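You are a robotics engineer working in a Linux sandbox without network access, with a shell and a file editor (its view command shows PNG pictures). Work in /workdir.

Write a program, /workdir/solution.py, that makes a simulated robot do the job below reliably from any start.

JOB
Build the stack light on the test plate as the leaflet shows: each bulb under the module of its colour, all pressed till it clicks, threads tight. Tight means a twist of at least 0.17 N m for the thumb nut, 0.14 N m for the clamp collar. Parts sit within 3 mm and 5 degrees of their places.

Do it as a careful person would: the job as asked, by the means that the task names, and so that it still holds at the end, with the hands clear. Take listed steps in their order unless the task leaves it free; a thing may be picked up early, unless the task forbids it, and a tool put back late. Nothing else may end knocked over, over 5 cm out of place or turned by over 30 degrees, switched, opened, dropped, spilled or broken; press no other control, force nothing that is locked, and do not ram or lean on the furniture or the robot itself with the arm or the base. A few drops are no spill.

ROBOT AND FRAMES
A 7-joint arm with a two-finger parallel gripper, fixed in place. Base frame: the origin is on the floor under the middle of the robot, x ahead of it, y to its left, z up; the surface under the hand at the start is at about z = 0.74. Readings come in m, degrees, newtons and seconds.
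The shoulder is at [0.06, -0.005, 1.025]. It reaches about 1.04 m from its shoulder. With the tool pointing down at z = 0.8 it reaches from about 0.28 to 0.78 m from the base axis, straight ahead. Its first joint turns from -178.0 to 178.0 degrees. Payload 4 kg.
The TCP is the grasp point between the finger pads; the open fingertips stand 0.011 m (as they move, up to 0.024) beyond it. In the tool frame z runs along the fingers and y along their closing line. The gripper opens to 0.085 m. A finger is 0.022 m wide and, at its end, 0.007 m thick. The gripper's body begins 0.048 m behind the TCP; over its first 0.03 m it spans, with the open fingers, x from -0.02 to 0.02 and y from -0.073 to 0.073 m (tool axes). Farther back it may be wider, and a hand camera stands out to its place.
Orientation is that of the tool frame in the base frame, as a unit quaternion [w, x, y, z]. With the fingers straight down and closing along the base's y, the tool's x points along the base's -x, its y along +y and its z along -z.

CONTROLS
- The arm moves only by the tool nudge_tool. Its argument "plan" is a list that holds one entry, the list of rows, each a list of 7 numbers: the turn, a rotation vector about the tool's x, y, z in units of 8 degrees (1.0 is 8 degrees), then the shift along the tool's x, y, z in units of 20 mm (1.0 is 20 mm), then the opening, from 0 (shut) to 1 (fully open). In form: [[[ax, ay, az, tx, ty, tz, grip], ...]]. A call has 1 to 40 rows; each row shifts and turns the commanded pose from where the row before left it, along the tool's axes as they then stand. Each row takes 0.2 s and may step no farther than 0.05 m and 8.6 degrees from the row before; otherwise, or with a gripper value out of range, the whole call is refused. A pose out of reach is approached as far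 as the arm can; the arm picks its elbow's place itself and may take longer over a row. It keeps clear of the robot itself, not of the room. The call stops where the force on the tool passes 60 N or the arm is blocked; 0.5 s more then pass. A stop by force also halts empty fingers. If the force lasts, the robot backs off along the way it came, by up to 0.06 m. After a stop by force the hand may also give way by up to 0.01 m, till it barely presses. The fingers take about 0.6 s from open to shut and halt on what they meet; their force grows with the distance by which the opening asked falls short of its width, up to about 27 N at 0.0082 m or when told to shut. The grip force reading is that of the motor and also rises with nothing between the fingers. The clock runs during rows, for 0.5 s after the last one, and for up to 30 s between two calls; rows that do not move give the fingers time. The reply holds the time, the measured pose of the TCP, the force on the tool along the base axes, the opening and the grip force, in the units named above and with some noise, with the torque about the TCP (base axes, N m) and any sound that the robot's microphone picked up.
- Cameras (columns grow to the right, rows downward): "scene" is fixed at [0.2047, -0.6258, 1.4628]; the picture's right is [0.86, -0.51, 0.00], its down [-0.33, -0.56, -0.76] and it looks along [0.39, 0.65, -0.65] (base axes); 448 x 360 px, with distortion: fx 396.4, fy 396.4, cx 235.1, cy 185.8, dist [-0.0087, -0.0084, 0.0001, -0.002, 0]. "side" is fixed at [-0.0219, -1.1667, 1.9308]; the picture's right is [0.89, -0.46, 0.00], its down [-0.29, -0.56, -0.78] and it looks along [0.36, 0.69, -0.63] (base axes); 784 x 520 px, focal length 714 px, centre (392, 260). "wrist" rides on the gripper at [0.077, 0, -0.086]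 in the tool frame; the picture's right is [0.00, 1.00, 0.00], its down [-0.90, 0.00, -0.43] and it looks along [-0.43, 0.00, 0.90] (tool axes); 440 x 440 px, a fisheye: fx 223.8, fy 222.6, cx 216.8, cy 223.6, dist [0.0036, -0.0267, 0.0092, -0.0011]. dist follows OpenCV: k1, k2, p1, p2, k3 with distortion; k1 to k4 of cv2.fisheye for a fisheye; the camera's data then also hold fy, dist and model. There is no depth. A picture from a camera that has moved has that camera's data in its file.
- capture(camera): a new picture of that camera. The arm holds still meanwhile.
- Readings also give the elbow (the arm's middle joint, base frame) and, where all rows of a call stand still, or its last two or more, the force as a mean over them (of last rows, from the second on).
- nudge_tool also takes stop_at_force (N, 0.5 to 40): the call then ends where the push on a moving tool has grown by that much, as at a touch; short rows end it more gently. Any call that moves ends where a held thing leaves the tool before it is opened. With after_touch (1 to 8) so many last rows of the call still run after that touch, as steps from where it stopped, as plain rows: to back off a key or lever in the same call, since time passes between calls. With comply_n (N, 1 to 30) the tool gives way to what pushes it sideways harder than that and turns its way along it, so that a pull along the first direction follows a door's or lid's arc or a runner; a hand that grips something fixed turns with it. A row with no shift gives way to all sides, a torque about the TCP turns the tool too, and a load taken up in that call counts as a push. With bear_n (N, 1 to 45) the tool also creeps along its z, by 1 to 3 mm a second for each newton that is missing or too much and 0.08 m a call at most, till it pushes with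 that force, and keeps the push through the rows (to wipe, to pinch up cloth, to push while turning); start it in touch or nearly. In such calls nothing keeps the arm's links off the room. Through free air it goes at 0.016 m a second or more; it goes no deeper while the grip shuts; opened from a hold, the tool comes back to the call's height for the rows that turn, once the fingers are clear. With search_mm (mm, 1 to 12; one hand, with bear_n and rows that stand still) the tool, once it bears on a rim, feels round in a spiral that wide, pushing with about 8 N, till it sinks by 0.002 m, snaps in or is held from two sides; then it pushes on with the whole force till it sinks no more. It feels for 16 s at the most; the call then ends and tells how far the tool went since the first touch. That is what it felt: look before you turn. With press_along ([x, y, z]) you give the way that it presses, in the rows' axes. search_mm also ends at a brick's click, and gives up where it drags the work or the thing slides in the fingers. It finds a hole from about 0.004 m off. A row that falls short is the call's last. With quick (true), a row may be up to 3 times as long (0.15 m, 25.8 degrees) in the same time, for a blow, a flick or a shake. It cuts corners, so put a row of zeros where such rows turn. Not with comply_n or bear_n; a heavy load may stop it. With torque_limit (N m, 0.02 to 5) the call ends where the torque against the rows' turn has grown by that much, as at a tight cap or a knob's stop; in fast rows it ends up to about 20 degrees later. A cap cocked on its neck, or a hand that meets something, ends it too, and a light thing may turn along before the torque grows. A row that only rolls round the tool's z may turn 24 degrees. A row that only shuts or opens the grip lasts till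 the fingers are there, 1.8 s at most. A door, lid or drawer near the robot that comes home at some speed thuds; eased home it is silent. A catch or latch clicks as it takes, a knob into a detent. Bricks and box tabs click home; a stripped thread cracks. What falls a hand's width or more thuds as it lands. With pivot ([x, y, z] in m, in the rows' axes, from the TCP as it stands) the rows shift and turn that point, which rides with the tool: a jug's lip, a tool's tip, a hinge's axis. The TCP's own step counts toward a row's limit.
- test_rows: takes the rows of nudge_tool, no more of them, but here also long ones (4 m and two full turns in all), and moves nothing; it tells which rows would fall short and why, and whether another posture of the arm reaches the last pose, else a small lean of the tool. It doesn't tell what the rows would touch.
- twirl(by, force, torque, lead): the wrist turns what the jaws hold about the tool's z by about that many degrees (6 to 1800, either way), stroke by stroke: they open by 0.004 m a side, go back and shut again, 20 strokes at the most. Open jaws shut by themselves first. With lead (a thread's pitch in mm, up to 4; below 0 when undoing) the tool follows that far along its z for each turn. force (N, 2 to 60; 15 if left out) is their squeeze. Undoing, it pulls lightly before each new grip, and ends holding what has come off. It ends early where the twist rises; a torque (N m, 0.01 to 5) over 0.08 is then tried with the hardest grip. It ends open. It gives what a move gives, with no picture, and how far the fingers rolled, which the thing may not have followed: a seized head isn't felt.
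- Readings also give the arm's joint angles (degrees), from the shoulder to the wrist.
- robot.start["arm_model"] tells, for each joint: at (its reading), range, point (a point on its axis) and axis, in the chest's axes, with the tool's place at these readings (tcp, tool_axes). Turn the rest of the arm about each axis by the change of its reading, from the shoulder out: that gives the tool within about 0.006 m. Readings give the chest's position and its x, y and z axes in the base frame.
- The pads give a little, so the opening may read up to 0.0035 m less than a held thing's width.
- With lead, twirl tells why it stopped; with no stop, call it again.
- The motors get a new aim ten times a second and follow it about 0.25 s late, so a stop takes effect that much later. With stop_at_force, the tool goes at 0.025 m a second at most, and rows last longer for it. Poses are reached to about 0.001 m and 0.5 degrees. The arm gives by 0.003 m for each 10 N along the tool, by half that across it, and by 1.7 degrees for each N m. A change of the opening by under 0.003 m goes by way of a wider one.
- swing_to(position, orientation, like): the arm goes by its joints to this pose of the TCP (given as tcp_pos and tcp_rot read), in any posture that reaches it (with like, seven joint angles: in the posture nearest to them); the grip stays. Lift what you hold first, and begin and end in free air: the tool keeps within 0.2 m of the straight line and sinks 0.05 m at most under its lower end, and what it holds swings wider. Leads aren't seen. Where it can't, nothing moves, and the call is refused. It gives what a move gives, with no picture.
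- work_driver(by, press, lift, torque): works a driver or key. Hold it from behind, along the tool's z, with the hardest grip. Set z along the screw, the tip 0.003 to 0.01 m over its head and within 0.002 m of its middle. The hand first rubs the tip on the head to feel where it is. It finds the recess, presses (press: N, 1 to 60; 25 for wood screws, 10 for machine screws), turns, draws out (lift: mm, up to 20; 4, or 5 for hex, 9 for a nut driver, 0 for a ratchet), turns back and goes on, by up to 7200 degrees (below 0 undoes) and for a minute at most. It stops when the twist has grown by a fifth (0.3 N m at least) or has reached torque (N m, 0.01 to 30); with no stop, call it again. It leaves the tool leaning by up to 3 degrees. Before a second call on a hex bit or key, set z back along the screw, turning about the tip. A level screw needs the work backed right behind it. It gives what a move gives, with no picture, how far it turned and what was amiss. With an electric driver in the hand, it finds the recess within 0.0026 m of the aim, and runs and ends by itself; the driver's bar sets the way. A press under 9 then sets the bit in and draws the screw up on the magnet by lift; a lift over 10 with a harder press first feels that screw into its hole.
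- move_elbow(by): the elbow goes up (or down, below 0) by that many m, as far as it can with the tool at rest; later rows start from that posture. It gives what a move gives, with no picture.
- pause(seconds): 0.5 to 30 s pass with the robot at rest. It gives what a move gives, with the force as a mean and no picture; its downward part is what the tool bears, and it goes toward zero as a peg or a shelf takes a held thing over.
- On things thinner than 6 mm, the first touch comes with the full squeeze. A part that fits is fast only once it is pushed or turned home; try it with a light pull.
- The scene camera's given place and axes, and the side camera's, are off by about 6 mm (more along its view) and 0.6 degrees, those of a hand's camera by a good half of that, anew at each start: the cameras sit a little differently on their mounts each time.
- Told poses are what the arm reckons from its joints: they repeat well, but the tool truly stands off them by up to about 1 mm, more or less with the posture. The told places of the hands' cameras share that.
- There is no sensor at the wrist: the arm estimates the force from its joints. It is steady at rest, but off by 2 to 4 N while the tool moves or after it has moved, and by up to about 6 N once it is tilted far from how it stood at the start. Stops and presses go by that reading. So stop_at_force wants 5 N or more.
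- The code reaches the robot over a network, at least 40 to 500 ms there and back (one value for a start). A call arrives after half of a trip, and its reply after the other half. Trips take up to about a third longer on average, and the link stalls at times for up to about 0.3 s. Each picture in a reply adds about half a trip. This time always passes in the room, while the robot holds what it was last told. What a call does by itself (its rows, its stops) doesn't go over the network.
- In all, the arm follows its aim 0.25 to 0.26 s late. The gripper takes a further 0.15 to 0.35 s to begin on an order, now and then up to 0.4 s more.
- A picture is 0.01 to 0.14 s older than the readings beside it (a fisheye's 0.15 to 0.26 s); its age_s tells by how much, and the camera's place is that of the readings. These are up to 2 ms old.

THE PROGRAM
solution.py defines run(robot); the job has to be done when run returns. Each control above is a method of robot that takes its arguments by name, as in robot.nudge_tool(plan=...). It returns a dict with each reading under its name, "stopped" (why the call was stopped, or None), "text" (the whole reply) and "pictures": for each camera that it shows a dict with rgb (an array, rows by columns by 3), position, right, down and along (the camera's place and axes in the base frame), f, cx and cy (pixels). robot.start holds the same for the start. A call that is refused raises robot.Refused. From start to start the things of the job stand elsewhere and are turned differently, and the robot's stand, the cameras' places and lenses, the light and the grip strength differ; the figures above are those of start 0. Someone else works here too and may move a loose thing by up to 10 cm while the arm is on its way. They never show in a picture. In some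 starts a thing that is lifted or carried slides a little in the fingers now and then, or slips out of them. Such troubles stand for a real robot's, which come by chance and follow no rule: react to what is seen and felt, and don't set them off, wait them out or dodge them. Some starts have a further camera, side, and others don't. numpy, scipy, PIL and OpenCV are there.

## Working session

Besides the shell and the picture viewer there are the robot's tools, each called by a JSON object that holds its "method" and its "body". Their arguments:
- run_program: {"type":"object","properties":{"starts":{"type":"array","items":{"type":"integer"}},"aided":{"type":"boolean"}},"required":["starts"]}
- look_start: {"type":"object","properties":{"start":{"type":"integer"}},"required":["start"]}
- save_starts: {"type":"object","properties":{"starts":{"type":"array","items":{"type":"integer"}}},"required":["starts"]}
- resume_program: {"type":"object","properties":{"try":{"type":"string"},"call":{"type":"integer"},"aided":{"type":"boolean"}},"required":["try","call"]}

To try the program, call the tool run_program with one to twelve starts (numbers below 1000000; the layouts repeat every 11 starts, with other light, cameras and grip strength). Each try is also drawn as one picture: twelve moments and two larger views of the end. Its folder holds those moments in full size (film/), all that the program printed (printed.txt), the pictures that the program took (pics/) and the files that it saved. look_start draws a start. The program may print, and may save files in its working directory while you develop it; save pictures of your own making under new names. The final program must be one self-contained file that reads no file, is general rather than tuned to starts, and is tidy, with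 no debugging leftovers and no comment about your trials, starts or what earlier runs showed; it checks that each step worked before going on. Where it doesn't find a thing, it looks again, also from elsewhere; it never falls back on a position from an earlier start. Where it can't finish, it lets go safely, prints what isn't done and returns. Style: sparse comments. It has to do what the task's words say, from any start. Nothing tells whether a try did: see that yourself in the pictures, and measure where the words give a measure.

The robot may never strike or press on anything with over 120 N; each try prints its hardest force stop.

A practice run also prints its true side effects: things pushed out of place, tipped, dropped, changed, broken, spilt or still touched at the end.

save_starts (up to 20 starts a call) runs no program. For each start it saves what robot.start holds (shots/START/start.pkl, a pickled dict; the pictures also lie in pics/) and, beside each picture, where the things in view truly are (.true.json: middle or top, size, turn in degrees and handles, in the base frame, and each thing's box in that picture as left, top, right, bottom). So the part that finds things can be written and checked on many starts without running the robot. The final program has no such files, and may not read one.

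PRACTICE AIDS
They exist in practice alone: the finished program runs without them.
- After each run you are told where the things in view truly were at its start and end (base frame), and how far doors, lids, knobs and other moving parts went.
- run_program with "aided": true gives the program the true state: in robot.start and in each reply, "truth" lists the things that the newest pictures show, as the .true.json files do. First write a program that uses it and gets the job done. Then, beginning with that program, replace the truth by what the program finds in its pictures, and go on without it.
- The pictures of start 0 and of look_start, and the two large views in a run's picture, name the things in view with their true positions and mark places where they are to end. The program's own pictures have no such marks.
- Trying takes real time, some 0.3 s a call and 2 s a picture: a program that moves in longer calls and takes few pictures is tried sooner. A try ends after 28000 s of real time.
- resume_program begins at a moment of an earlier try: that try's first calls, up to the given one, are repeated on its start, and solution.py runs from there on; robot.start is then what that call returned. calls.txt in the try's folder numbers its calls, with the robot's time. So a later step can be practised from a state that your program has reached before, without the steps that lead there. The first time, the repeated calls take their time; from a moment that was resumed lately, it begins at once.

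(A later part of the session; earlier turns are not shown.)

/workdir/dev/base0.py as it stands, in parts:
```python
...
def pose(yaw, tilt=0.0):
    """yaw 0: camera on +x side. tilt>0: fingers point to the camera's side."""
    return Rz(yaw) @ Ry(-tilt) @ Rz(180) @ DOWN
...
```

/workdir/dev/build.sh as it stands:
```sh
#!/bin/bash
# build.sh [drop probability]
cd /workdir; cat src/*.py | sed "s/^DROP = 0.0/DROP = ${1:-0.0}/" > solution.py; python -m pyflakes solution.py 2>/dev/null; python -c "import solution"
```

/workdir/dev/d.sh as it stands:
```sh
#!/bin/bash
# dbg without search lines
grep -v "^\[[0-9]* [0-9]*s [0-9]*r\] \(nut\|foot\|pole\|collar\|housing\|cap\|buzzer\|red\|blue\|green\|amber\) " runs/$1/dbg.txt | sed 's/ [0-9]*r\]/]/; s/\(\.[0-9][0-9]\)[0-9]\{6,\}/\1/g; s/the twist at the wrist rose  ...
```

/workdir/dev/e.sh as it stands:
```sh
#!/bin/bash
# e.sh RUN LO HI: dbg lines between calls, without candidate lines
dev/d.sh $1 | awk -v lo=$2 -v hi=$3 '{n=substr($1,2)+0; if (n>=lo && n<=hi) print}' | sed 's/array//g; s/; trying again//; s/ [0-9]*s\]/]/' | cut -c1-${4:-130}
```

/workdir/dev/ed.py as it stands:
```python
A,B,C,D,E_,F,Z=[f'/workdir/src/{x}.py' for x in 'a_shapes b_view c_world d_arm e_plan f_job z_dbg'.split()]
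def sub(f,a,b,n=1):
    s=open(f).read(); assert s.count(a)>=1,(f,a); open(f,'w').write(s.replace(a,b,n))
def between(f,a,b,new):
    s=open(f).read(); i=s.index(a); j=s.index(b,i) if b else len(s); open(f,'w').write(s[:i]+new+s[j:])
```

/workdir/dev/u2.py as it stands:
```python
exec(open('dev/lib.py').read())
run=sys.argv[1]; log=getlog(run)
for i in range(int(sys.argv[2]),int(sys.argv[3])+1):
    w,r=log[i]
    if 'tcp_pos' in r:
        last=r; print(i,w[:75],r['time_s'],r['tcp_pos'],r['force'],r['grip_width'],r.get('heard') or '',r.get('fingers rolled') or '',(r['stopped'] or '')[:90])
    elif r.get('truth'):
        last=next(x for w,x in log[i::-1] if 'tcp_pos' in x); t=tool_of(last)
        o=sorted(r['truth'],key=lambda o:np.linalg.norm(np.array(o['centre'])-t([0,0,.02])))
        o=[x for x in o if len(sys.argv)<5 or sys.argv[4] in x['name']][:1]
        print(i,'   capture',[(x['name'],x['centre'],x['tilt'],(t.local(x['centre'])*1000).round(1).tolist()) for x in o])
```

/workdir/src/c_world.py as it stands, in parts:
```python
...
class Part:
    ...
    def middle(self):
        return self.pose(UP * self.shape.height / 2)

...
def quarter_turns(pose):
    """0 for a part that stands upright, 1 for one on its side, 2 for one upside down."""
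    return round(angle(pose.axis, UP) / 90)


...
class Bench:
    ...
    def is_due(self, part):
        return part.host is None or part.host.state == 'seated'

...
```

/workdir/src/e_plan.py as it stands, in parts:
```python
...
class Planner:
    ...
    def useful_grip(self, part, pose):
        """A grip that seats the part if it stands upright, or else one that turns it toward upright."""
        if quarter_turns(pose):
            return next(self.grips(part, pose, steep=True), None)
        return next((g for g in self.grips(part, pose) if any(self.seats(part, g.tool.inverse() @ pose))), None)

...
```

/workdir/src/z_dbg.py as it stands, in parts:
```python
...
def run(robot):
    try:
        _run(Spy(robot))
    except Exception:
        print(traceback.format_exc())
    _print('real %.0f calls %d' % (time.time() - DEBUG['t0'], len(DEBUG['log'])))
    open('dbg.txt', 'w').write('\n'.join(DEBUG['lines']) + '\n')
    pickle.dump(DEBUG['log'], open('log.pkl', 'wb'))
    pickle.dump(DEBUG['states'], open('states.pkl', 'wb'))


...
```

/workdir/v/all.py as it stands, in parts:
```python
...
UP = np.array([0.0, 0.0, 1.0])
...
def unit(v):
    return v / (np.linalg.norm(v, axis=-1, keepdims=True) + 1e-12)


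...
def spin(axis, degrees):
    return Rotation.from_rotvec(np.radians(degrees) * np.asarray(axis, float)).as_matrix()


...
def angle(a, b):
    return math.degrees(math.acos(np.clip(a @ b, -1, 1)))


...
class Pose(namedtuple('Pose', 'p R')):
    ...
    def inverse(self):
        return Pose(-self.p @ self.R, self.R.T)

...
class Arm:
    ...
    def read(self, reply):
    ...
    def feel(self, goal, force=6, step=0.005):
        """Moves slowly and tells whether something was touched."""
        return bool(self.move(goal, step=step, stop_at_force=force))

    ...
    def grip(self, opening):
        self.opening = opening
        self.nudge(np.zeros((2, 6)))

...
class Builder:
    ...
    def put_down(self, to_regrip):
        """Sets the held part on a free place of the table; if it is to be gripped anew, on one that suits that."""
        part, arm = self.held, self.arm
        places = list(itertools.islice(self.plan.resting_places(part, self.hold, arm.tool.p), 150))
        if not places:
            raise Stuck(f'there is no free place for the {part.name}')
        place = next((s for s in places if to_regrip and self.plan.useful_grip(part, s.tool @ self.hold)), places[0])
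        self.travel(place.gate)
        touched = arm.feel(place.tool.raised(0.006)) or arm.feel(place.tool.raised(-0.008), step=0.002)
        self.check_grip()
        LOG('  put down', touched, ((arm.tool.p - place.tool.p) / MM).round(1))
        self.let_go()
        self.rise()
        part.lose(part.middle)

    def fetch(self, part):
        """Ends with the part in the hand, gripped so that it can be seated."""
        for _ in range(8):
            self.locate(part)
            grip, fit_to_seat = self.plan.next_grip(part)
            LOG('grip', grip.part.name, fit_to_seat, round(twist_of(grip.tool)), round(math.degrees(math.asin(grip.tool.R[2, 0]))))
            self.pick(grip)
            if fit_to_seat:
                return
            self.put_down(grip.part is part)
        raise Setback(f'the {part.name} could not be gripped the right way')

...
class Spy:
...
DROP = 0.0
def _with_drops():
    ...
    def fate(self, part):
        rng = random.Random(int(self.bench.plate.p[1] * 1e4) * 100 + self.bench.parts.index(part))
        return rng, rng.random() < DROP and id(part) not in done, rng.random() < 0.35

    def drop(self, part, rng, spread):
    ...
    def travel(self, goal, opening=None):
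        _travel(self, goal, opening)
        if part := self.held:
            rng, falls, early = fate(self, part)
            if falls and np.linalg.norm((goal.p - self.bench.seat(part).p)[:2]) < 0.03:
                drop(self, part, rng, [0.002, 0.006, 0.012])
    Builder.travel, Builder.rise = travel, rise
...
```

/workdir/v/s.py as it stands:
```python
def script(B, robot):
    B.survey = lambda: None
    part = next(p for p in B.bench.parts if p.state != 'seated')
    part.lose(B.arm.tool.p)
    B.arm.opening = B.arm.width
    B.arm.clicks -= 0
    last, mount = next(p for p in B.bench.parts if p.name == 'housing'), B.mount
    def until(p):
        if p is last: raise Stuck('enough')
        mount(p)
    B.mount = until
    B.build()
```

```bash
cd /workdir; dev/e.sh 021_start53 0 130 | grep -v "^ \|^<" | head -60; python dev/u2.py 021_start53 26 38 collar | head -40; grep "found" runs/021_start53/dbg.txt | cut -c1-40
```

```text
[2] ===== collar
[14] found collar 0.52 (([0.5585, 0.1723, 0.8067]), ([ 0.17, -0.26, 0.95]))
[26] found collar 0.46 (([0.5589, 0.1722, 0.8074]), ([-0.18, 0.28, 0.94]))
[40] found collar 0.66 (([0.5589, 0.1719, 0.807 ]), ([ 0.2 , -0.36, 0.91]))
[40] grip collar False -75 0
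[42] sight collar [-0.2 0.3 0. ] 0.85 0.45
[44] sight collar [-0.1 -0.2 0. ] 0.8 0.33
[47] hold [ 0.3 0.6 18.7] 0.7 0.0369
[48] heard pop
[48] PRINT the pole came loose
[53] put down True [-0. -0.2 -1.7]
[55] ===== pole
[67] found pole 0.8 (([0.5592, 0.1709, 0.7915]), ([0., 0., 1.]))
[67] found collar 1.27 (([0.6876, 0.0895, 0.7475]), ([0., 0., 1.]))
[67] grip pole True 0 0
[70] sight pole [-0.3 -0.3 0. ] 0.7 0.85
[72] sight pole [0.4 0.1 0. ] 0.72 0.83
[74] hold [-0.5 -0.8 34.7] 0.26 0.018
[75] heard snap
[75] gap -0.4 [-0.8 0.8]
[75] gap -0.4 [-0.8 0.8]
[78] shows pole 0.84 0.73
[78] ===== collar
[78] grip collar True 0 0
[81] sight collar [-0.4 0. 0. ] 0.82 0.96
[83] sight collar [-0.5 -0.1 0. ] 0.78 0.95
[85] hold [-0.6 0.6 18.6] 0.86 0.0369
[88] in hand [ 0.09 -0.04 -0. ] 0.78 0.0369
[88] stack foot [-0.12 0.23 0. ] 0.45 1.0
[91] gap 3.4 [ 0.4 -0.9]
[93] gap -0.3 [-0.3 -0.7]
[94] twirl 920.0 2.56 30.9 0.0552
[97] twirl TIGHT 141.0 2.95 31.6 0.0568
[100] twirl TIGHT 2.0 2.95 30.4 0.056
[103] twirl TIGHT 2.0 2.96 29.6 0.0555
[107] shows collar 0.8 0.8
[107] ===== housing
[107] PRINT Traceback (most recent call last):

26    capture [('clamp collar', [0.558, 0.172, 0.807], 24, [163.4, 26.5, 154.2])]
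27 nudge_tool {'plan': 7} 878.4 [0.3675, -0.0274, 0.8624] [-0.8, 0.8, -0.3] 0.0848   
28    capture [('clamp collar', [0.558, 0.172, 0.807], 24, [169.5, -207.1, 86.7])]
29 move_elbow {'by': 0.3} 879.5 [0.3676, -0.0272, 0.8625] [-0.9, 0.8, -0.4] 0.0848   
30 nudge_tool {'plan': 9} 881.9 [0.6162, -0.0297, 0.8518] [-2.0, 1.4, -0.4] 0.0848   
31    capture [('clamp collar', [0.558, 0.172, 0.807], 24, [-76.0, -199.8, 19.7])]
32 nudge_tool {'plan': 7} 884.1 [0.6156, 0.1645, 0.8541] [-1.0, -0.7, -0.6] 0.0848   
33    capture [('clamp collar', [0.558, 0.172, 0.807], 24, [-68.6, -15.7, 25.3])]
34 nudge_tool {'plan': 7} 886.4 [0.6175, 0.3582, 0.853] [-1.8, -0.1, 1.0] 0.0848   
35    capture [('clamp collar', [0.558, 0.172, 0.807], 24, [-117.5, 162.7, 6.0])]
36 move_elbow {'by': 0.3} 887.8 [0.6178, 0.3584, 0.8533] [-1.0, 0.6, -0.1] 0.0848   
37 nudge_tool {'plan': 9} 890.2 [0.3729, 0.3467, 0.862] [0.0, -0.3, -0.3] 0.0848   
38    capture [('clamp collar', [0.558, 0.172, 0.807], 24, [93.4, 232.5, 71.0])]
[14 800s 64r] found collar 0.52 (array([
[26 846s 139r] found collar 0.46 (array(
[40 892s 209r] found collar 0.66 (array(
[67 998s 773r] found pole 0.8 (array([0.
[67 998s 778r] found collar 1.27 (array(
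```

```bash
cd /workdir && awk '{print $1,$2,$3,$4,$5}' runs/021_start53/dbg.txt | awk '{r=$3+0; if (r-p>15) print p, $0; p=r}'; echo; awk '{print $1,$2,$3,$4,$5}' runs/019_start48/dbg.txt | awk '{r=$3+0; if (r-p>25) print p, $0; p=r}'
```

```text
3 [14 800s 60r] collar [0.5586
64 [26 846s 136r] collar [0.5581
139 [40 892s 206r] collar [0.5596
209 [42 926s 228r] sight collar
243 [53 976s 637r] put down
640 [67 998s 662r] pole [
662 [67 998s 769r] pole [0.5592
778 [70 1031s 798r] sight pole
847 [93 1083s 893r] gap -0.3
893 [94 1149s 999r] twirl 920.0
999 [97 1171s 1025r] twirl the
1025 [100 1188s 1046r] twirl the
1046 [103 1205s 1068r] twirl the

 [28 48s 91r] pole [
203 [58 179s 270r] twirl 920.0
270 [61 247s 349r] twirl 920.0
349 [64 282s 390r] twirl the
444 [86 389s 510r] twirl 920.0
510 [89 457s 577r] twirl 920.0
577 [92 493s 619r] twirl the
721 [134 642s 822r] twirl 920.0
```

```bash
cd /workdir && python - <<'E'
exec(open('dev/ed.py').read())
sub(F,"""    def fetch(self, part):
""",'''    def uncock(self, part):
        """Sets a part that hangs askew on the pole straight, lest it take the pole along."""
        axis, seat = part.pose.axis, self.bench.seat(part)
        on_pole = part.host and part.host.kind == 'pole' and np.linalg.norm((part.middle - seat.p)[:2]) < 0.005
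        if on_pole and quarter_turns(part.pose) == 0:
            axes = spin(unit(np.cross(axis, UP)), angle(axis, UP)) @ part.pose.R
            self.arm.feel(Pose(np.append(seat.p[:2], part.middle[2] - part.shape.height / 2), axes) @ self.hold.inverse())

    def fetch(self, part):
''')
sub(F,"""            self.put_down(grip.part is part)
""","""            self.uncock(grip.part)
            self.put_down(grip.part is part)
""")
sub(F,"""        place = next((s for s in places if to_regrip and self.plan.useful_grip(part, s.tool @ self.hold)), places[0])
""","""        to_regrip = to_regrip and self.bench.is_due(part)
        place = next((s for s in places if to_regrip and self.plan.useful_grip(part, s.tool @ self.hold)), places[0])
""")
E
sed -i "s/raise Stuck('enough')/raise SystemExit/" dev/lost.tpl; sed -i "s/    except Exception:/    except SystemExit:\n        pass\n    except Exception:/" src/z_dbg.py
sed 's/POPS/0/; s/UNTIL/housing/' dev/lost.tpl > v/s.py; python dev/mk.py 019_start53 211 v/s.py
```

```text
state at 196
```

{"method": "resume_program", "body": {"try": "019_start53", "call": 211, "aided": true}}

```text
start 53: the program ran to its end; ended at 1132 s after 88 calls; force stops 0; side effects: none; picture: runs/022_start53/film.png
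truly, at the start (base frame, m): tower foot middle [0.667, 0.137, 0.756], turned -98.0 degrees; thumb nut middle [0.676, 0.036, 0.747], turned 81.0 degrees; thumb nut middle [0.507, -0.005, 0.747], turned 40.0 degrees; tower pole middle [0.598, -0.18, 0.781], turned -90.0 degrees; clamp collar middle [0.677, -0.104, 0.747], turned -162.0 degrees; terminal housing middle [0.488, 0.521, 0.761], turned 126.0 degrees; led bulb middle [0.735, 0.162, 0.755], turned 56.0 degrees; light module middle [0.656, 0.458, 0.761], turned -68.0 degrees; led bulb middle [0.748, -0.044, 0.755], turned 62.0 degrees; light module middle [0.638, 0.36, 0.761], turned -163.0 degrees; led bulb middle [0.756, 0.003, 0.755], turned 153.0 degrees; light module middle [0.427, 0.382, 0.761], turned 163.0 degrees; led bulb middle [0.697, 0.269, 0.755], turned -117.0 degrees; light module middle [0.374, 0.223, 0.761], turned 29.0 degrees; buzzer middle [0.445, 0.125, 0.756], turned -178.0 degrees; top cap middle [0.783, 0.351, 0.749], turned 103.0 degrees
truly, at the end (base frame, m): tower foot middle [0.559, 0.171, 0.764], turned -90.0 degrees; thumb nut middle [0.558, 0.116, 0.761], turned 67.0 degrees; thumb nut middle [0.558, 0.224, 0.761], turned 132.0 degrees; tower pole middle [0.559, 0.171, 0.791], turned -60.0 degrees; clamp collar middle [0.559, 0.171, 0.778], turned -51.0 degrees; terminal housing middle [0.488, 0.521, 0.761], turned 126.0 degrees; led bulb middle [0.735, 0.162, 0.755], turned 56.0 degrees; light module middle [0.656, 0.458, 0.761], turned -68.0 degrees; led bulb middle [0.748, -0.044, 0.755], turned 62.0 degrees; light module middle [0.638, 0.36, 0.761], turned -163.0 degrees; led bulb middle [0.756, 0.003, 0.755], turned 153.0 degrees; light module middle [0.427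, 0.382, 0.761], turned 163.0 degrees; led bulb middle [0.697, 0.269, 0.755], turned -117.0 degrees; light module middle [0.374, 0.223, 0.761], turned 29.0 degrees; buzzer middle [0.445, 0.125, 0.756], turned -178.0 degrees; top cap middle [0.783, 0.351, 0.749], turned 103.0 degrees
real 577 calls 89
```

```bash
cd /workdir && python - <<'E'
exec(open('dev/ed.py').read())
sub(Z,"return rng, rng.random() < DROP and id(part) not in done, rng.random() < 0.35","return rng, rng.random() < DROP * {'nut': 4, 'cap': 3, 'collar': 2, 'pole': 2, 'foot': 2}.get(part.kind, 1) and id(part) not in done, rng.random() < 0.55")
sub(Z,"drop(self, part, rng, [0.002, 0.006, 0.012])","drop(self, part, rng, [0.002, 0.006, 0.012] if part.shape.radius < 0.02 else [0.001, 0.004])")
sub(Z,"int(self.bench.plate.p[1] * 1e4) * 100","int(self.bench.plate.p[1] * 1e6) * 100")
E
dev/build.sh 0.1; rm -rf runs/00* runs/01[0-5]*/pics 2>/dev/null
```

```text
(no output)
```

{"method": "run_program", "body": {"starts": [55,56,57,58,59,60,61,62,63,64,65,67], "aided": true}}

```text
start 55: the program ran to its end; ended at 1091 s after 332 calls; force stops 0; side effects: none; picture: runs/023_start55/film.png
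truly, at the start (base frame, m): tower foot middle [0.705, -0.152, 0.756], turned -178.0 degrees; thumb nut middle [0.408, -0.264, 0.747], turned 65.0 degrees; thumb nut middle [0.676, -0.063, 0.747], turned 4.0 degrees; tower pole middle [0.598, -0.28, 0.781], turned -90.0 degrees; clamp collar middle [0.361, -0.119, 0.747], turned -130.0 degrees; terminal housing middle [0.41, 0.116, 0.761], turned -143.0 degrees; led bulb middle [0.486, 0.067, 0.755], turned 5.0 degrees; light module middle [0.521, 0.224, 0.761], turned -83.0 degrees; led bulb middle [0.719, -0.305, 0.755], turned 50.0 degrees; light module middle [0.688, 0.379, 0.761], turned 61.0 degrees; led bulb middle [0.507, -0.064, 0.755], turned -126.0 degrees; light module middle [0.726, 0.288, 0.761], turned 160.0 degrees; led bulb middle [0.433, -0.195, 0.755], turned 63.0 degrees; light module middle [0.504, 0.357, 0.761], turned -150.0 degrees; buzzer middle [0.655, 0.09, 0.756], turned 78.0 degrees; top cap middle [0.76, 0.206, 0.749], turned 167.0 degrees
truly, at the end (base frame, m): tower foot middle [0.558, 0.07, 0.764], turned -90.0 degrees; thumb nut middle [0.558, 0.124, 0.761], turned 90.0 degrees; thumb nut middle [0.558, 0.016, 0.761], turned 1.0 degrees; tower pole middle [0.558, 0.07, 0.791], turned -60.0 degrees; clamp collar middle [0.558, 0.07, 0.778], turned -99.0 degrees; terminal housing middle [0.558, 0.07, 0.835], turned -158.0 degrees; led bulb middle [0.558, 0.07, 0.862], turned 47.0 degrees; light module middle [0.558, 0.07, 0.871], turned -98.0 degrees; led bulb middle [0.774, -0.267, 0.748], turned 125.0 degrees; light module middle [0.688, 0.379, 0.761], turned 61.0 degrees; led bulb middle [0.507, -0.064, 0.755], turned -126.0 degrees; light module middle [0.726, 0.288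, 0.761], turned 160.0 degrees; led bulb middle [0.433, -0.195, 0.755], turned 63.0 degrees; light module middle [0.504, 0.357, 0.761], turned -150.0 degrees; buzzer middle [0.655, 0.09, 0.756], turned 78.0 degrees; top cap middle [0.76, 0.206, 0.749], turned 167.0 degrees
the foot slid in the fingers; trying again
the blue bulb slipped out of the fingers; trying again
the green bulb slipped out of the fingers; trying again
there is no way to grip the green bulb; trying again
there is no way to grip the green bulb; trying again
there is no way to grip the green bulb; trying again
there is no way to grip the green bulb; trying again
there is no way to grip the green bulb; trying again
there is no way to grip the green bulb; trying again
there is no way to grip the green bulb; trying again
there is no way to grip the green bulb; trying again
there is no way to grip the green bulb; trying again
there is no way to grip the green bulb; trying again
there is no way to grip the green bulb; trying again
stopped: the green bulb could not be fitted
not done: the green bulb is not fitted; the green module is not fitted; the amber bulb is not fitted; the amber module is not fitted; the red bulb is not fitted; the red module is not fitted; the buzzer is not fitted; the cap is not fitted
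real 1781 calls 333

start 56: the program ran to its end; ended at 1347 s after 383 calls; force stops 0; side effects: tower pole on the floor; picture: runs/023_start56/film.png
truly, at the start (base frame, m): tower foot middle [0.684, -0.121, 0.756], turned 98.0 degrees; thumb nut middle [0.55, -0.019, 0.747], turned 63.0 degrees; thumb nut middle [0.44, 0.07, 0.747], turned -96.0 degrees; tower pole middle [0.598, -0.23, 0.781], turned -90.0 degrees; clamp collar middle [0.525, -0.206, 0.747], turned -8.0 degrees; terminal housing middle [0.525, 0.38, 0.761], turned 84.0 degrees; led bulb middle [0.668, -0.011, 0.747], turned 90.0 degrees; light module middle [0.423, 0.407, 0.761], turned -61.0 degrees; led bulb middle [0.371, -0.138, 0.755], turned -142.0 degrees; light module middle [0.684, 0.235, 0.761], turned -118.0 degrees; led bulb middle [0.671, 0.009, 0.755], turned -144.0 degrees; light module middle [0.442, -0.023, 0.761], turned 138.0 degrees; led bulb middle [0.75, 0.07, 0.755], turned 56.0 degrees; light module middle [0.454, 0.221, 0.761], turned 100.0 degrees; buzzer middle [0.766, 0.321, 0.756], turned 24.0 degrees; top cap middle [0.666, 0.142, 0.749], turned -178.0 degrees
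truly, at the end (base frame, m): tower foot middle [0.559, 0.12, 0.764], turned 90.0 degrees; thumb nut middle [0.558, 0.174, 0.761], turned 149.0 degrees; thumb nut middle [0.558, 0.066, 0.761], turned -124.0 degrees; tower pole middle [0.85, 0.124, 0.009], turned 35.0 degrees; clamp collar middle [0.525, -0.206, 0.747], turned -8.0 degrees; terminal housing middle [0.525, 0.38, 0.761], turned 84.0 degrees; led bulb middle [0.668, -0.011, 0.747], turned 90.0 degrees; light module middle [0.423, 0.407, 0.761], turned -61.0 degrees; led bulb middle [0.371, -0.138, 0.755], turned -142.0 degrees; light module middle [0.684, 0.235, 0.761], turned -118.0 degrees; led bulb middle [0.671, 0.009, 0.755], turned -144.0 degrees; light module middle [0.442, -0.023, 0.761], turned 138.0 degrees; led bulb middle [0.75, 0.07, 0.755], turned 56.0 degrees; light module middle [0.454, 0.221, 0.761], turned 100.0 degrees; buzzer middle [0.766, 0.321, 0.756], turned 24.0 degrees; top cap middle [0.666, 0.142, 0.749], turned -178.0 degrees
the nut slipped out of the fingers; trying again
the nut slipped out of the fingers; trying again
the pole slipped out of the fingers; trying again
the grip on the pole failed; trying again
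stopped: the pole was not found
not done: the pole is not fitted; the collar is not fitted; the housing is not fitted; the blue bulb is not fitted; the blue module is not fitted; the green bulb is not fitted; the green module is not fitted; the amber bulb is not fitted; the amber module is not fitted; the red bulb is not fitted; the red module is not fitted; the buzzer is not fitted; the cap is not fitted
real 2941 calls 384

start 57: the program ran to its end; ended at 1244 s after 380 calls; force stops 0; side effects: none; picture: runs/023_start57/film.png
truly, at the start (base frame, m): tower foot middle [0.772, 0.048, 0.756], turned -99.0 degrees; thumb nut middle [0.521, 0.001, 0.747], turned -80.0 degrees; thumb nut middle [0.767, -0.077, 0.747], turned 138.0 degrees; tower pole middle [0.698, -0.28, 0.781], turned -90.0 degrees; clamp collar middle [0.74, -0.186, 0.747], turned 91.0 degrees; terminal housing middle [0.722, 0.283, 0.761], turned 55.0 degrees; led bulb middle [0.536, -0.118, 0.755], turned -124.0 degrees; light module middle [0.71, 0.191, 0.761], turned -3.0 degrees; led bulb middle [0.61, -0.167, 0.755], turned 131.0 degrees; light module middle [0.708, 0.398, 0.761], turned 86.0 degrees; led bulb middle [0.605, -0.038, 0.755], turned 79.0 degrees; light module middle [0.802, 0.257, 0.761], turned -90.0 degrees; led bulb middle [0.856, -0.141, 0.755], turned -11.0 degrees; light module middle [0.543, 0.312, 0.761], turned 41.0 degrees; buzzer middle [0.624, 0.261, 0.756], turned -89.0 degrees; top cap middle [0.496, 0.097, 0.749], turned 5.0 degrees
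truly, at the end (base frame, m): tower foot middle [0.659, 0.07, 0.764], turned -90.0 degrees; thumb nut middle [0.658, 0.124, 0.761], turned -94.0 degrees; thumb nut middle [0.658, 0.016, 0.761], turned -68.0 degrees; tower pole middle [0.659, 0.07, 0.791], turned -59.0 degrees; clamp collar middle [0.659, 0.07, 0.778], turned 92.0 degrees; terminal housing middle [0.659, 0.07, 0.835], turned 40.0 degrees; led bulb middle [0.659, 0.07, 0.862], turned -108.0 degrees; light module middle [0.659, 0.07, 0.871], turned -17.0 degrees; led bulb middle [0.659, 0.07, 0.898], turned 162.0 degrees; light module middle [0.659, 0.07, 0.907], turned 56.0 degrees; led bulb middle [0.659, 0.07, 0.934], turned 65.0 degrees; light module middle [0.659, 0.07, 0.943], turned -104.0 degrees; led bulb middle [0.659, 0.07, 0.971], turned 5.0 degrees; light module middle [0.659, 0.07, 0.98], turned 11.0 degrees; buzzer middle [0.659, 0.07, 1.011], turned -104.0 degrees; top cap middle [0.659, 0.07, 1.03], turned 6.0 degrees
the nut slipped out of the fingers; trying again
the stack light is built
real 1877 calls 381

start 58: the program ran to its end; ended at 1947 s after 577 calls; force stops 0; side effects: none; picture: runs/023_start58/film.png
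truly, at the start (base frame, m): tower foot middle [0.718, -0.112, 0.756], turned -99.0 degrees; thumb nut middle [0.576, -0.208, 0.747], turned -77.0 degrees; thumb nut middle [0.758, -0.294, 0.747], turned -91.0 degrees; tower pole middle [0.648, -0.43, 0.781], turned -90.0 degrees; clamp collar middle [0.548, -0.383, 0.747], turned -13.0 degrees; terminal housing middle [0.478, -0.05, 0.761], turned -141.0 degrees; led bulb middle [0.595, -0.395, 0.755], turned 8.0 degrees; light module middle [0.608, 0.251, 0.761], turned 170.0 degrees; led bulb middle [0.583, -0.258, 0.755], turned 33.0 degrees; light module middle [0.811, 0.137, 0.761], turned -18.0 degrees; led bulb middle [0.525, -0.133, 0.755], turned -63.0 degrees; light module middle [0.483, 0.212, 0.761], turned -50.0 degrees; led bulb middle [0.699, -0.223, 0.755], turned -33.0 degrees; light module middle [0.705, 0.064, 0.761], turned 178.0 degrees; buzzer middle [0.719, 0.152, 0.756], turned -110.0 degrees; top cap middle [0.551, 0.095, 0.749], turned -93.0 degrees
truly, at the end (base frame, m): tower foot middle [0.609, -0.079, 0.764], turned -90.0 degrees; thumb nut middle [0.608, -0.134, 0.761], turned -147.0 degrees; thumb nut middle [0.608, -0.026, 0.761], turned -100.0 degrees; tower pole middle [0.609, -0.079, 0.791], turned -60.0 degrees; clamp collar middle [0.609, -0.079, 0.778], turned 18.0 degrees; terminal housing middle [0.609, -0.079, 0.835], turned -141.0 degrees; led bulb middle [0.609, -0.079, 0.862], turned 38.0 degrees; light module middle [0.609, -0.079, 0.871], turned 134.0 degrees; led bulb middle [0.609, -0.079, 0.898], turned 45.0 degrees; light module middle [0.609, -0.079, 0.907], turned 17.0 degrees; led bulb middle [0.609, -0.079, 0.934], turned -33.0 degrees; light module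 middle [0.609, -0.079, 0.943], turned -80.0 degrees; led bulb middle [0.609, -0.079, 0.971], turned -18.0 degrees; light module middle [0.609, -0.079, 0.98], turned 163.0 degrees; buzzer middle [0.609, -0.079, 1.011], turned -126.0 degrees; top cap middle [0.609, -0.079, 1.03], turned -108.0 degrees
the foot has been moved; trying again
the nut slipped out of the fingers; trying again
the nut is not as it was seen before; trying again
the nut is not as it was seen before; trying again
the collar slipped out of the fingers; trying again
the stack light is built
real 2659 calls 578

start 59: the program ran to its end; ended at 1316 s after 419 calls; force stops 0; side effects: none; picture: runs/023_start59/film.png
truly, at the start (base frame, m): tower foot middle [0.377, 0.05, 0.756], turned -96.0 degrees; thumb nut middle [0.601, 0.202, 0.747], turned 60.0 degrees; thumb nut middle [0.465, -0.079, 0.747], turned -1.0 degrees; tower pole middle [0.598, -0.33, 0.781], turned -90.0 degrees; clamp collar middle [0.454, -0.243, 0.747], turned 112.0 degrees; terminal housing middle [0.837, 0.315, 0.761], turned -147.0 degrees; led bulb middle [0.446, -0.337, 0.755], turned -173.0 degrees; light module middle [0.543, 0.295, 0.761], turned 59.0 degrees; led bulb middle [0.377, -0.13, 0.755], turned 12.0 degrees; light module middle [0.342, 0.235, 0.761], turned 174.0 degrees; led bulb middle [0.544, -0.262, 0.755], turned -45.0 degrees; light module middle [0.459, 0.17, 0.761], turned -126.0 degrees; led bulb middle [0.617, -0.377, 0.755], turned 107.0 degrees; light module middle [0.67, 0.212, 0.761], turned 44.0 degrees; buzzer middle [0.679, 0.042, 0.756], turned 176.0 degrees; top cap middle [0.748, 0.303, 0.749], turned -86.0 degrees
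truly, at the end (base frame, m): tower foot middle [0.559, 0.02, 0.764], turned -90.0 degrees; thumb nut middle [0.558, 0.074, 0.761], turned 36.0 degrees; thumb nut middle [0.558, -0.034, 0.761], turned 13.0 degrees; tower pole middle [0.559, 0.02, 0.791], turned -60.0 degrees; clamp collar middle [0.559, 0.02, 0.778], turned 142.0 degrees; terminal housing middle [0.559, 0.02, 0.835], turned -147.0 degrees; led bulb middle [0.559, 0.02, 0.862], turned -127.0 degrees; light module middle [0.559, 0.02, 0.871], turned 29.0 degrees; led bulb middle [0.559, 0.02, 0.898], turned 42.0 degrees; light module middle [0.559, 0.02, 0.907], turned 144.0 degrees; led bulb middle [0.559, 0.02, 0.934], turned -15.0 degrees; light module middle [0.559, 0.02, 0.943], turned -141.0 degrees; light module middle [0.559, 0.02, 0.98], turned 29.0 degrees; buzzer middle [0.559, 0.02, 1.011], turned 146.0 degrees; top cap middle [0.559, 0.02, 1.03], turned -102.0 degrees
the nut slipped out of the fingers; trying again
the nut slipped out of the fingers; trying again
the cap slipped out of the fingers; trying again
the stack light is built
real 1872 calls 420

start 60: the program ran to its end; ended at 1383 s after 445 calls; force stops 0; side effects: none; picture: runs/023_start60/film.png
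truly, at the start (base frame, m): tower foot middle [0.697, -0.054, 0.756], turned 134.0 degrees; thumb nut middle [0.428, 0.261, 0.747], turned 71.0 degrees; thumb nut middle [0.408, 0.086, 0.747], turned -50.0 degrees; tower pole middle [0.598, -0.18, 0.781], turned -90.0 degrees; clamp collar middle [0.522, -0.204, 0.747], turned 171.0 degrees; terminal housing middle [0.515, 0.362, 0.761], turned 44.0 degrees; led bulb middle [0.713, 0.134, 0.755], turned 146.0 degrees; light module middle [0.537, 0.52, 0.761], turned -80.0 degrees; led bulb middle [0.659, 0.367, 0.755], turned 47.0 degrees; light module middle [0.323, 0.27, 0.761], turned -165.0 degrees; led bulb middle [0.346, 0.001, 0.755], turned -26.0 degrees; light module middle [0.425, 0.403, 0.761], turned -47.0 degrees; led bulb middle [0.433, -0.109, 0.755], turned 116.0 degrees; light module middle [0.318, 0.424, 0.761], turned 67.0 degrees; buzzer middle [0.657, 0.216, 0.756], turned 40.0 degrees; top cap middle [0.723, 0.348, 0.749], turned -109.0 degrees
truly, at the end (base frame, m): tower foot middle [0.559, 0.171, 0.764], turned 90.0 degrees; thumb nut middle [0.558, 0.224, 0.761], turned 31.0 degrees; thumb nut middle [0.558, 0.116, 0.761], turned 58.0 degrees; tower pole middle [0.559, 0.171, 0.791], turned -60.0 degrees; clamp collar middle [0.559, 0.171, 0.778], turned -143.0 degrees; terminal housing middle [0.559, 0.171, 0.835], turned 29.0 degrees; led bulb middle [0.559, 0.171, 0.862], turned 161.0 degrees; light module middle [0.559, 0.171, 0.871], turned -110.0 degrees; led bulb middle [0.559, 0.171, 0.898], turned 32.0 degrees; light module middle [0.559, 0.171, 0.907], turned 165.0 degrees; led bulb middle [0.559, 0.171, 0.934], turned -12.0 degrees; light module middle [0.559, 0.171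, 0.943], turned -77.0 degrees; led bulb middle [0.559, 0.171, 0.971], turned 146.0 degrees; light module middle [0.559, 0.171, 0.98], turned 42.0 degrees; buzzer middle [0.559, 0.171, 1.011], turned 40.0 degrees; top cap middle [0.559, 0.171, 1.03], turned -123.0 degrees
the foot slipped out of the fingers; trying again
the nut slipped out of the fingers; trying again
the nut slipped out of the fingers; trying again
the red module slipped out of the fingers; trying again
the stack light is built
real 1997 calls 446

start 61: the program ran to its end; ended at 828 s after 173 calls; force stops 0; side effects: tower pole on the floor; picture: runs/023_start61/film.png
truly, at the start (base frame, m): tower foot middle [0.799, 0.261, 0.756], turned 31.0 degrees; thumb nut middle [0.731, 0.15, 0.747], turned -25.0 degrees; thumb nut middle [0.516, -0.105, 0.747], turned -73.0 degrees; tower pole middle [0.598, -0.18, 0.781], turned -90.0 degrees; clamp collar middle [0.561, 0.001, 0.747], turned 35.0 degrees; terminal housing middle [0.48, 0.039, 0.761], turned 107.0 degrees; led bulb middle [0.667, 0.044, 0.755], turned -163.0 degrees; light module middle [0.409, 0.404, 0.761], turned -57.0 degrees; led bulb middle [0.628, -0.107, 0.755], turned -32.0 degrees; light module middle [0.732, 0.369, 0.761], turned 130.0 degrees; led bulb middle [0.68, -0.023, 0.755], turned 118.0 degrees; light module middle [0.568, 0.316, 0.761], turned 99.0 degrees; led bulb middle [0.444, 0.274, 0.755], turned -22.0 degrees; light module middle [0.569, 0.465, 0.761], turned 114.0 degrees; buzzer middle [0.413, 0.188, 0.756], turned -113.0 degrees; top cap middle [0.629, 0.186, 0.749], turned 32.0 degrees
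truly, at the end (base frame, m): tower foot middle [0.558, 0.171, 0.764], turned 90.0 degrees; thumb nut middle [0.558, 0.224, 0.761], turned -73.0 degrees; thumb nut middle [0.558, 0.116, 0.761], turned -68.0 degrees; tower pole middle [0.505, -0.667, 0.009], turned -45.0 degrees; clamp collar middle [0.561, 0.001, 0.747], turned 35.0 degrees; terminal housing middle [0.48, 0.039, 0.761], turned 107.0 degrees; led bulb middle [0.667, 0.044, 0.755], turned -163.0 degrees; light module middle [0.409, 0.404, 0.761], turned -57.0 degrees; led bulb middle [0.628, -0.107, 0.755], turned -32.0 degrees; light module middle [0.732, 0.369, 0.761], turned 130.0 degrees; led bulb middle [0.68, -0.023, 0.755], turned 118.0 degrees; light module middle [0.568, 0.316, 0.761], turned 99.0 degrees; led bulb middle [0.444, 0.274, 0.755], turned -22.0 degrees; light module middle [0.569, 0.465, 0.761], turned 114.0 degrees; buzzer middle [0.413, 0.188, 0.756], turned -113.0 degrees; top cap middle [0.629, 0.186, 0.749], turned 32.0 degrees
the pole slipped out of the fingers; trying again
stopped: the pole was not found
not done: the pole is not fitted; the collar is not fitted; the housing is not fitted; the blue bulb is not fitted; the blue module is not fitted; the green bulb is not fitted; the green module is not fitted; the amber bulb is not fitted; the amber module is not fitted; the red bulb is not fitted; the red module is not fitted; the buzzer is not fitted; the cap is not fitted
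real 1871 calls 174

start 62: the program ran to its end; ended at 1355 s after 408 calls; force stops 0; side effects: none; picture: runs/023_start62/film.png
truly, at the start (base frame, m): tower foot middle [0.737, 0.274, 0.756], turned 102.0 degrees; thumb nut middle [0.375, 0.085, 0.747], turned -12.0 degrees; thumb nut middle [0.686, 0.049, 0.747], turned 167.0 degrees; tower pole middle [0.598, -0.23, 0.781], turned -90.0 degrees; clamp collar middle [0.45, -0.064, 0.747], turned 12.0 degrees; terminal housing middle [0.479, 0.16, 0.761], turned 2.0 degrees; led bulb middle [0.535, -0.119, 0.755], turned -142.0 degrees; light module middle [0.552, 0.272, 0.761], turned -33.0 degrees; led bulb middle [0.507, -0.029, 0.755], turned 53.0 degrees; light module middle [0.427, 0.271, 0.761], turned 47.0 degrees; led bulb middle [0.473, -0.115, 0.755], turned 175.0 degrees; light module middle [0.598, 0.46, 0.761], turned 176.0 degrees; led bulb middle [0.42, 0.017, 0.755], turned 178.0 degrees; light module middle [0.394, 0.358, 0.761], turned 40.0 degrees; buzzer middle [0.673, 0.118, 0.756], turned -68.0 degrees; top cap middle [0.753, 0.412, 0.749], turned -118.0 degrees
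truly, at the end (base frame, m): tower foot middle [0.558, 0.12, 0.764], turned 89.0 degrees; thumb nut middle [0.558, 0.174, 0.761], turned -17.0 degrees; thumb nut middle [0.558, 0.066, 0.761], turned 98.0 degrees; tower pole middle [0.558, 0.12, 0.791], turned -60.0 degrees; clamp collar middle [0.558, 0.12, 0.778], turned 41.0 degrees; terminal housing middle [0.558, 0.12, 0.835], turned -7.0 degrees; led bulb middle [0.558, 0.12, 0.862], turned -112.0 degrees; light module middle [0.558, 0.12, 0.871], turned -48.0 degrees; led bulb middle [0.558, 0.12, 0.898], turned 0.0 degrees; light module middle [0.558, 0.12, 0.907], turned 16.0 degrees; led bulb middle [0.558, 0.12, 0.934], turned -155.0 degrees; light module middle [0.558, 0.12, 0.943], turned 146.0 degrees; led bulb middle [0.558, 0.12, 0.971], turned -167.0 degrees; light module middle [0.558, 0.12, 0.98], turned 9.0 degrees; buzzer middle [0.558, 0.12, 1.011], turned -98.0 degrees; top cap middle [0.558, 0.12, 1.03], turned -134.0 degrees
the nut slipped out of the fingers; trying again
the green bulb slipped out of the fingers; trying again
the stack light is built
real 2116 calls 409

start 63: the program ran to its end; ended at 1154 s after 406 calls; force stops 0; side effects: none; picture: runs/023_start63/film.png
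truly, at the start (base frame, m): tower foot middle [0.667, 0.069, 0.756], turned 19.0 degrees; thumb nut middle [0.373, -0.377, 0.747], turned -58.0 degrees; thumb nut middle [0.628, -0.228, 0.747], turned 0.0 degrees; tower pole middle [0.598, -0.48, 0.781], turned -90.0 degrees; clamp collar middle [0.681, -0.377, 0.747], turned -29.0 degrees; terminal housing middle [0.431, -0.211, 0.761], turned 124.0 degrees; led bulb middle [0.64, -0.175, 0.755], turned 109.0 degrees; light module middle [0.504, 0.162, 0.761], turned -33.0 degrees; led bulb middle [0.721, -0.199, 0.755], turned 2.0 degrees; light module middle [0.72, -0.131, 0.761], turned 98.0 degrees; led bulb middle [0.666, -0.098, 0.755], turned 102.0 degrees; light module middle [0.682, -0.033, 0.761], turned -84.0 degrees; led bulb middle [0.744, -0.298, 0.755], turned -33.0 degrees; light module middle [0.603, 0.19, 0.761], turned 143.0 degrees; buzzer middle [0.483, 0.045, 0.756], turned -125.0 degrees; top cap middle [0.791, 0.118, 0.749], turned 91.0 degrees
truly, at the end (base frame, m): tower foot middle [0.558, -0.129, 0.764], turned -90.0 degrees; thumb nut middle [0.558, -0.076, 0.761], turned -69.0 degrees; thumb nut middle [0.558, -0.184, 0.761], turned 22.0 degrees; tower pole middle [0.558, -0.129, 0.791], turned -60.0 degrees; clamp collar middle [0.558, -0.129, 0.778], turned -13.0 degrees; terminal housing middle [0.558, -0.129, 0.835], turned 139.0 degrees; led bulb middle [0.558, -0.129, 0.862], turned 108.0 degrees; light module middle [0.558, -0.129, 0.871], turned -63.0 degrees; led bulb middle [0.558, -0.129, 0.898], turned 1.0 degrees; light module middle [0.558, -0.129, 0.907], turned 97.0 degrees; led bulb middle [0.558, -0.129, 0.934], turned 102.0 degrees; light module middle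 [0.558, -0.129, 0.943], turned -93.0 degrees; led bulb middle [0.558, -0.129, 0.971], turned -19.0 degrees; light module middle [0.558, -0.129, 0.98], turned 113.0 degrees; buzzer middle [0.558, -0.129, 1.011], turned -150.0 degrees; top cap middle [0.558, -0.129, 1.03], turned 61.0 degrees
the nut slipped out of the fingers; trying again
the collar has been moved; trying again
the buzzer slipped out of the fingers; trying again
the stack light is built
real 1874 calls 407

start 64: the program ran to its end; ended at 1021 s after 217 calls; force stops 0; side effects: none; picture: runs/023_start64/film.png
truly, at the start (base frame, m): tower foot middle [0.667, 0.137, 0.756], turned -98.0 degrees; thumb nut middle [0.676, 0.036, 0.747], turned 81.0 degrees; thumb nut middle [0.507, -0.005, 0.747], turned 40.0 degrees; tower pole middle [0.598, -0.18, 0.781], turned -90.0 degrees; clamp collar middle [0.677, -0.104, 0.747], turned -162.0 degrees; terminal housing middle [0.488, 0.521, 0.761], turned 126.0 degrees; led bulb middle [0.735, 0.162, 0.755], turned 56.0 degrees; light module middle [0.656, 0.458, 0.761], turned -68.0 degrees; led bulb middle [0.748, -0.044, 0.755], turned 62.0 degrees; light module middle [0.638, 0.36, 0.761], turned -163.0 degrees; led bulb middle [0.756, 0.003, 0.755], turned 153.0 degrees; light module middle [0.427, 0.382, 0.761], turned 163.0 degrees; led bulb middle [0.697, 0.269, 0.755], turned -117.0 degrees; light module middle [0.374, 0.223, 0.761], turned 29.0 degrees; buzzer middle [0.445, 0.125, 0.756], turned -178.0 degrees; top cap middle [0.783, 0.351, 0.749], turned 103.0 degrees
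truly, at the end (base frame, m): tower foot middle [0.558, 0.171, 0.764], turned -91.0 degrees; thumb nut middle [0.558, 0.116, 0.761], turned 75.0 degrees; thumb nut middle [0.558, 0.224, 0.761], turned 58.0 degrees; tower pole middle [0.561, 0.159, 0.809], turned -62.0 degrees; clamp collar middle [0.677, -0.104, 0.747], turned -162.0 degrees; terminal housing middle [0.488, 0.521, 0.761], turned 126.0 degrees; led bulb middle [0.735, 0.162, 0.755], turned 56.0 degrees; light module middle [0.656, 0.458, 0.761], turned -68.0 degrees; led bulb middle [0.748, -0.044, 0.755], turned 62.0 degrees; light module middle [0.638, 0.36, 0.761], turned -163.0 degrees; led bulb middle [0.756, 0.003, 0.755], turned 153.0 degrees; light module middle [0.427, 0.382, 0.761], turned 163.0 degrees; led bulb middle [0.697, 0.269, 0.755], turned -117.0 degrees; light module middle [0.374, 0.223, 0.761], turned 29.0 degrees; buzzer middle [0.445, 0.125, 0.756], turned -178.0 degrees; top cap middle [0.783, 0.351, 0.749], turned 103.0 degrees
the foot slipped out of the fingers; trying again
the pole slipped out of the fingers; trying again
stopped: the pole was not found
not done: the pole is not fitted; the collar is not fitted; the housing is not fitted; the blue bulb is not fitted; the blue module is not fitted; the green bulb is not fitted; the green module is not fitted; the amber bulb is not fitted; the amber module is not fitted; the red bulb is not fitted; the red module is not fitted; the buzzer is not fitted; the cap is not fitted
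real 2173 calls 218

start 65: the program ran to its end; ended at 1198 s after 388 calls; force stops 0; side effects: tower nut on the floor; picture: runs/023_start65/film.png
truly, at the start (base frame, m): tower foot middle [0.751, 0.035, 0.756], turned 32.0 degrees; thumb nut middle [0.501, 0.179, 0.747], turned 84.0 degrees; thumb nut middle [0.575, -0.035, 0.747], turned -142.0 degrees; tower pole middle [0.648, -0.18, 0.781], turned -90.0 degrees; clamp collar middle [0.435, -0.041, 0.747], turned 170.0 degrees; terminal housing middle [0.735, 0.243, 0.761], turned -76.0 degrees; led bulb middle [0.766, 0.15, 0.755], turned 91.0 degrees; light module middle [0.485, 0.293, 0.761], turned -37.0 degrees; led bulb middle [0.679, 0.184, 0.755], turned -27.0 degrees; light module middle [0.631, 0.485, 0.761], turned 163.0 degrees; led bulb middle [0.48, -0.174, 0.755], turned -123.0 degrees; light module middle [0.631, 0.329, 0.761], turned 66.0 degrees; led bulb middle [0.623, 0.078, 0.755], turned 92.0 degrees; light module middle [0.531, 0.486, 0.761], turned 75.0 degrees; buzzer middle [0.838, 0.26, 0.756], turned 0.0 degrees; top cap middle [0.718, 0.425, 0.749], turned -41.0 degrees
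truly, at the end (base frame, m): tower foot middle [0.609, 0.17, 0.764], turned 90.0 degrees; thumb nut middle [0.473, 2.081, 0.012], turned -106.0 degrees; thumb nut middle [0.575, -0.035, 0.747], turned -142.0 degrees; tower pole middle [0.648, -0.18, 0.781], turned -90.0 degrees; clamp collar middle [0.435, -0.041, 0.747], turned 170.0 degrees; terminal housing middle [0.735, 0.243, 0.761], turned -76.0 degrees; led bulb middle [0.766, 0.15, 0.755], turned 91.0 degrees; light module middle [0.485, 0.293, 0.761], turned -37.0 degrees; led bulb middle [0.679, 0.184, 0.755], turned -27.0 degrees; light module middle [0.631, 0.485, 0.761], turned 163.0 degrees; led bulb middle [0.48, -0.174, 0.755], turned -123.0 degrees; light module middle [0.631, 0.329, 0.761], turned 66.0 degrees; led bulb middle [0.623, 0.078, 0.755], turned 92.0 degrees; light module middle [0.531, 0.486, 0.761], turned 75.0 degrees; buzzer middle [0.54, 0.389, 0.756], turned 20.0 degrees; top cap middle [0.718, 0.425, 0.749], turned -41.0 degrees
the foot slipped out of the fingers; trying again
the foot slipped out of the fingers; trying again
the nut slipped out of the fingers; trying again
the nut has been moved; trying again
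the nut has been moved; trying again
the nut has been moved; trying again
the nut has been moved; trying again
stopped: the nut was not found
not done: the nut is not fitted; the nut is not fitted; the pole is not fitted; the collar is not fitted; the housing is not fitted; the blue bulb is not fitted; the blue module is not fitted; the green bulb is not fitted; the green module is not fitted; the amber bulb is not fitted; the amber module is not fitted; the red bulb is not fitted; the red module is not fitted; the buzzer is not fitted; the cap is not fitted
real 2185 calls 389

start 67: the program ran to its end; ended at 1329 s after 475 calls; force stops 0; side effects: none; picture: runs/023_start67/film.png
truly, at the start (base frame, m): tower foot middle [0.684, -0.121, 0.756], turned 98.0 degrees; thumb nut middle [0.55, -0.019, 0.747], turned 63.0 degrees; thumb nut middle [0.44, 0.07, 0.747], turned -96.0 degrees; tower pole middle [0.598, -0.23, 0.781], turned -90.0 degrees; clamp collar middle [0.525, -0.206, 0.747], turned -8.0 degrees; terminal housing middle [0.525, 0.38, 0.761], turned 84.0 degrees; led bulb middle [0.668, -0.011, 0.747], turned 90.0 degrees; light module middle [0.423, 0.407, 0.761], turned -61.0 degrees; led bulb middle [0.371, -0.138, 0.755], turned -142.0 degrees; light module middle [0.684, 0.235, 0.761], turned -118.0 degrees; led bulb middle [0.671, 0.009, 0.755], turned -144.0 degrees; light module middle [0.442, -0.023, 0.761], turned 138.0 degrees; led bulb middle [0.75, 0.07, 0.755], turned 56.0 degrees; light module middle [0.454, 0.221, 0.761], turned 100.0 degrees; buzzer middle [0.766, 0.321, 0.756], turned 24.0 degrees; top cap middle [0.666, 0.142, 0.749], turned -178.0 degrees
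truly, at the end (base frame, m): tower foot middle [0.558, 0.12, 0.764], turned 90.0 degrees; thumb nut middle [0.558, 0.174, 0.761], turned 96.0 degrees; thumb nut middle [0.558, 0.066, 0.761], turned -124.0 degrees; tower pole middle [0.558, 0.12, 0.791], turned -60.0 degrees; clamp collar middle [0.558, 0.12, 0.778], turned 38.0 degrees; terminal housing middle [0.558, 0.12, 0.835], turned 87.0 degrees; led bulb middle [0.558, 0.12, 0.862], turned -134.0 degrees; light module middle [0.559, 0.12, 0.871], turned -91.0 degrees; led bulb middle [0.559, 0.12, 0.898], turned -98.0 degrees; light module middle [0.559, 0.12, 0.907], turned -118.0 degrees; led bulb middle [0.559, 0.12, 0.934], turned -34.0 degrees; light module middle [0.559, 0.12, 0.943], turned 151.0 degrees; led bulb middle [0.559, 0.12, 0.971], turned 71.0 degrees; light module middle [0.559, 0.12, 0.98], turned 85.0 degrees; buzzer middle [0.559, 0.12, 1.011], turned 8.0 degrees; top cap middle [0.559, 0.12, 1.03], turned -178.0 degrees
the nut slipped out of the fingers; trying again
the nut has been moved; trying again
the housing slipped out of the fingers; trying again
the stack light is built
real 2089 calls 476
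```

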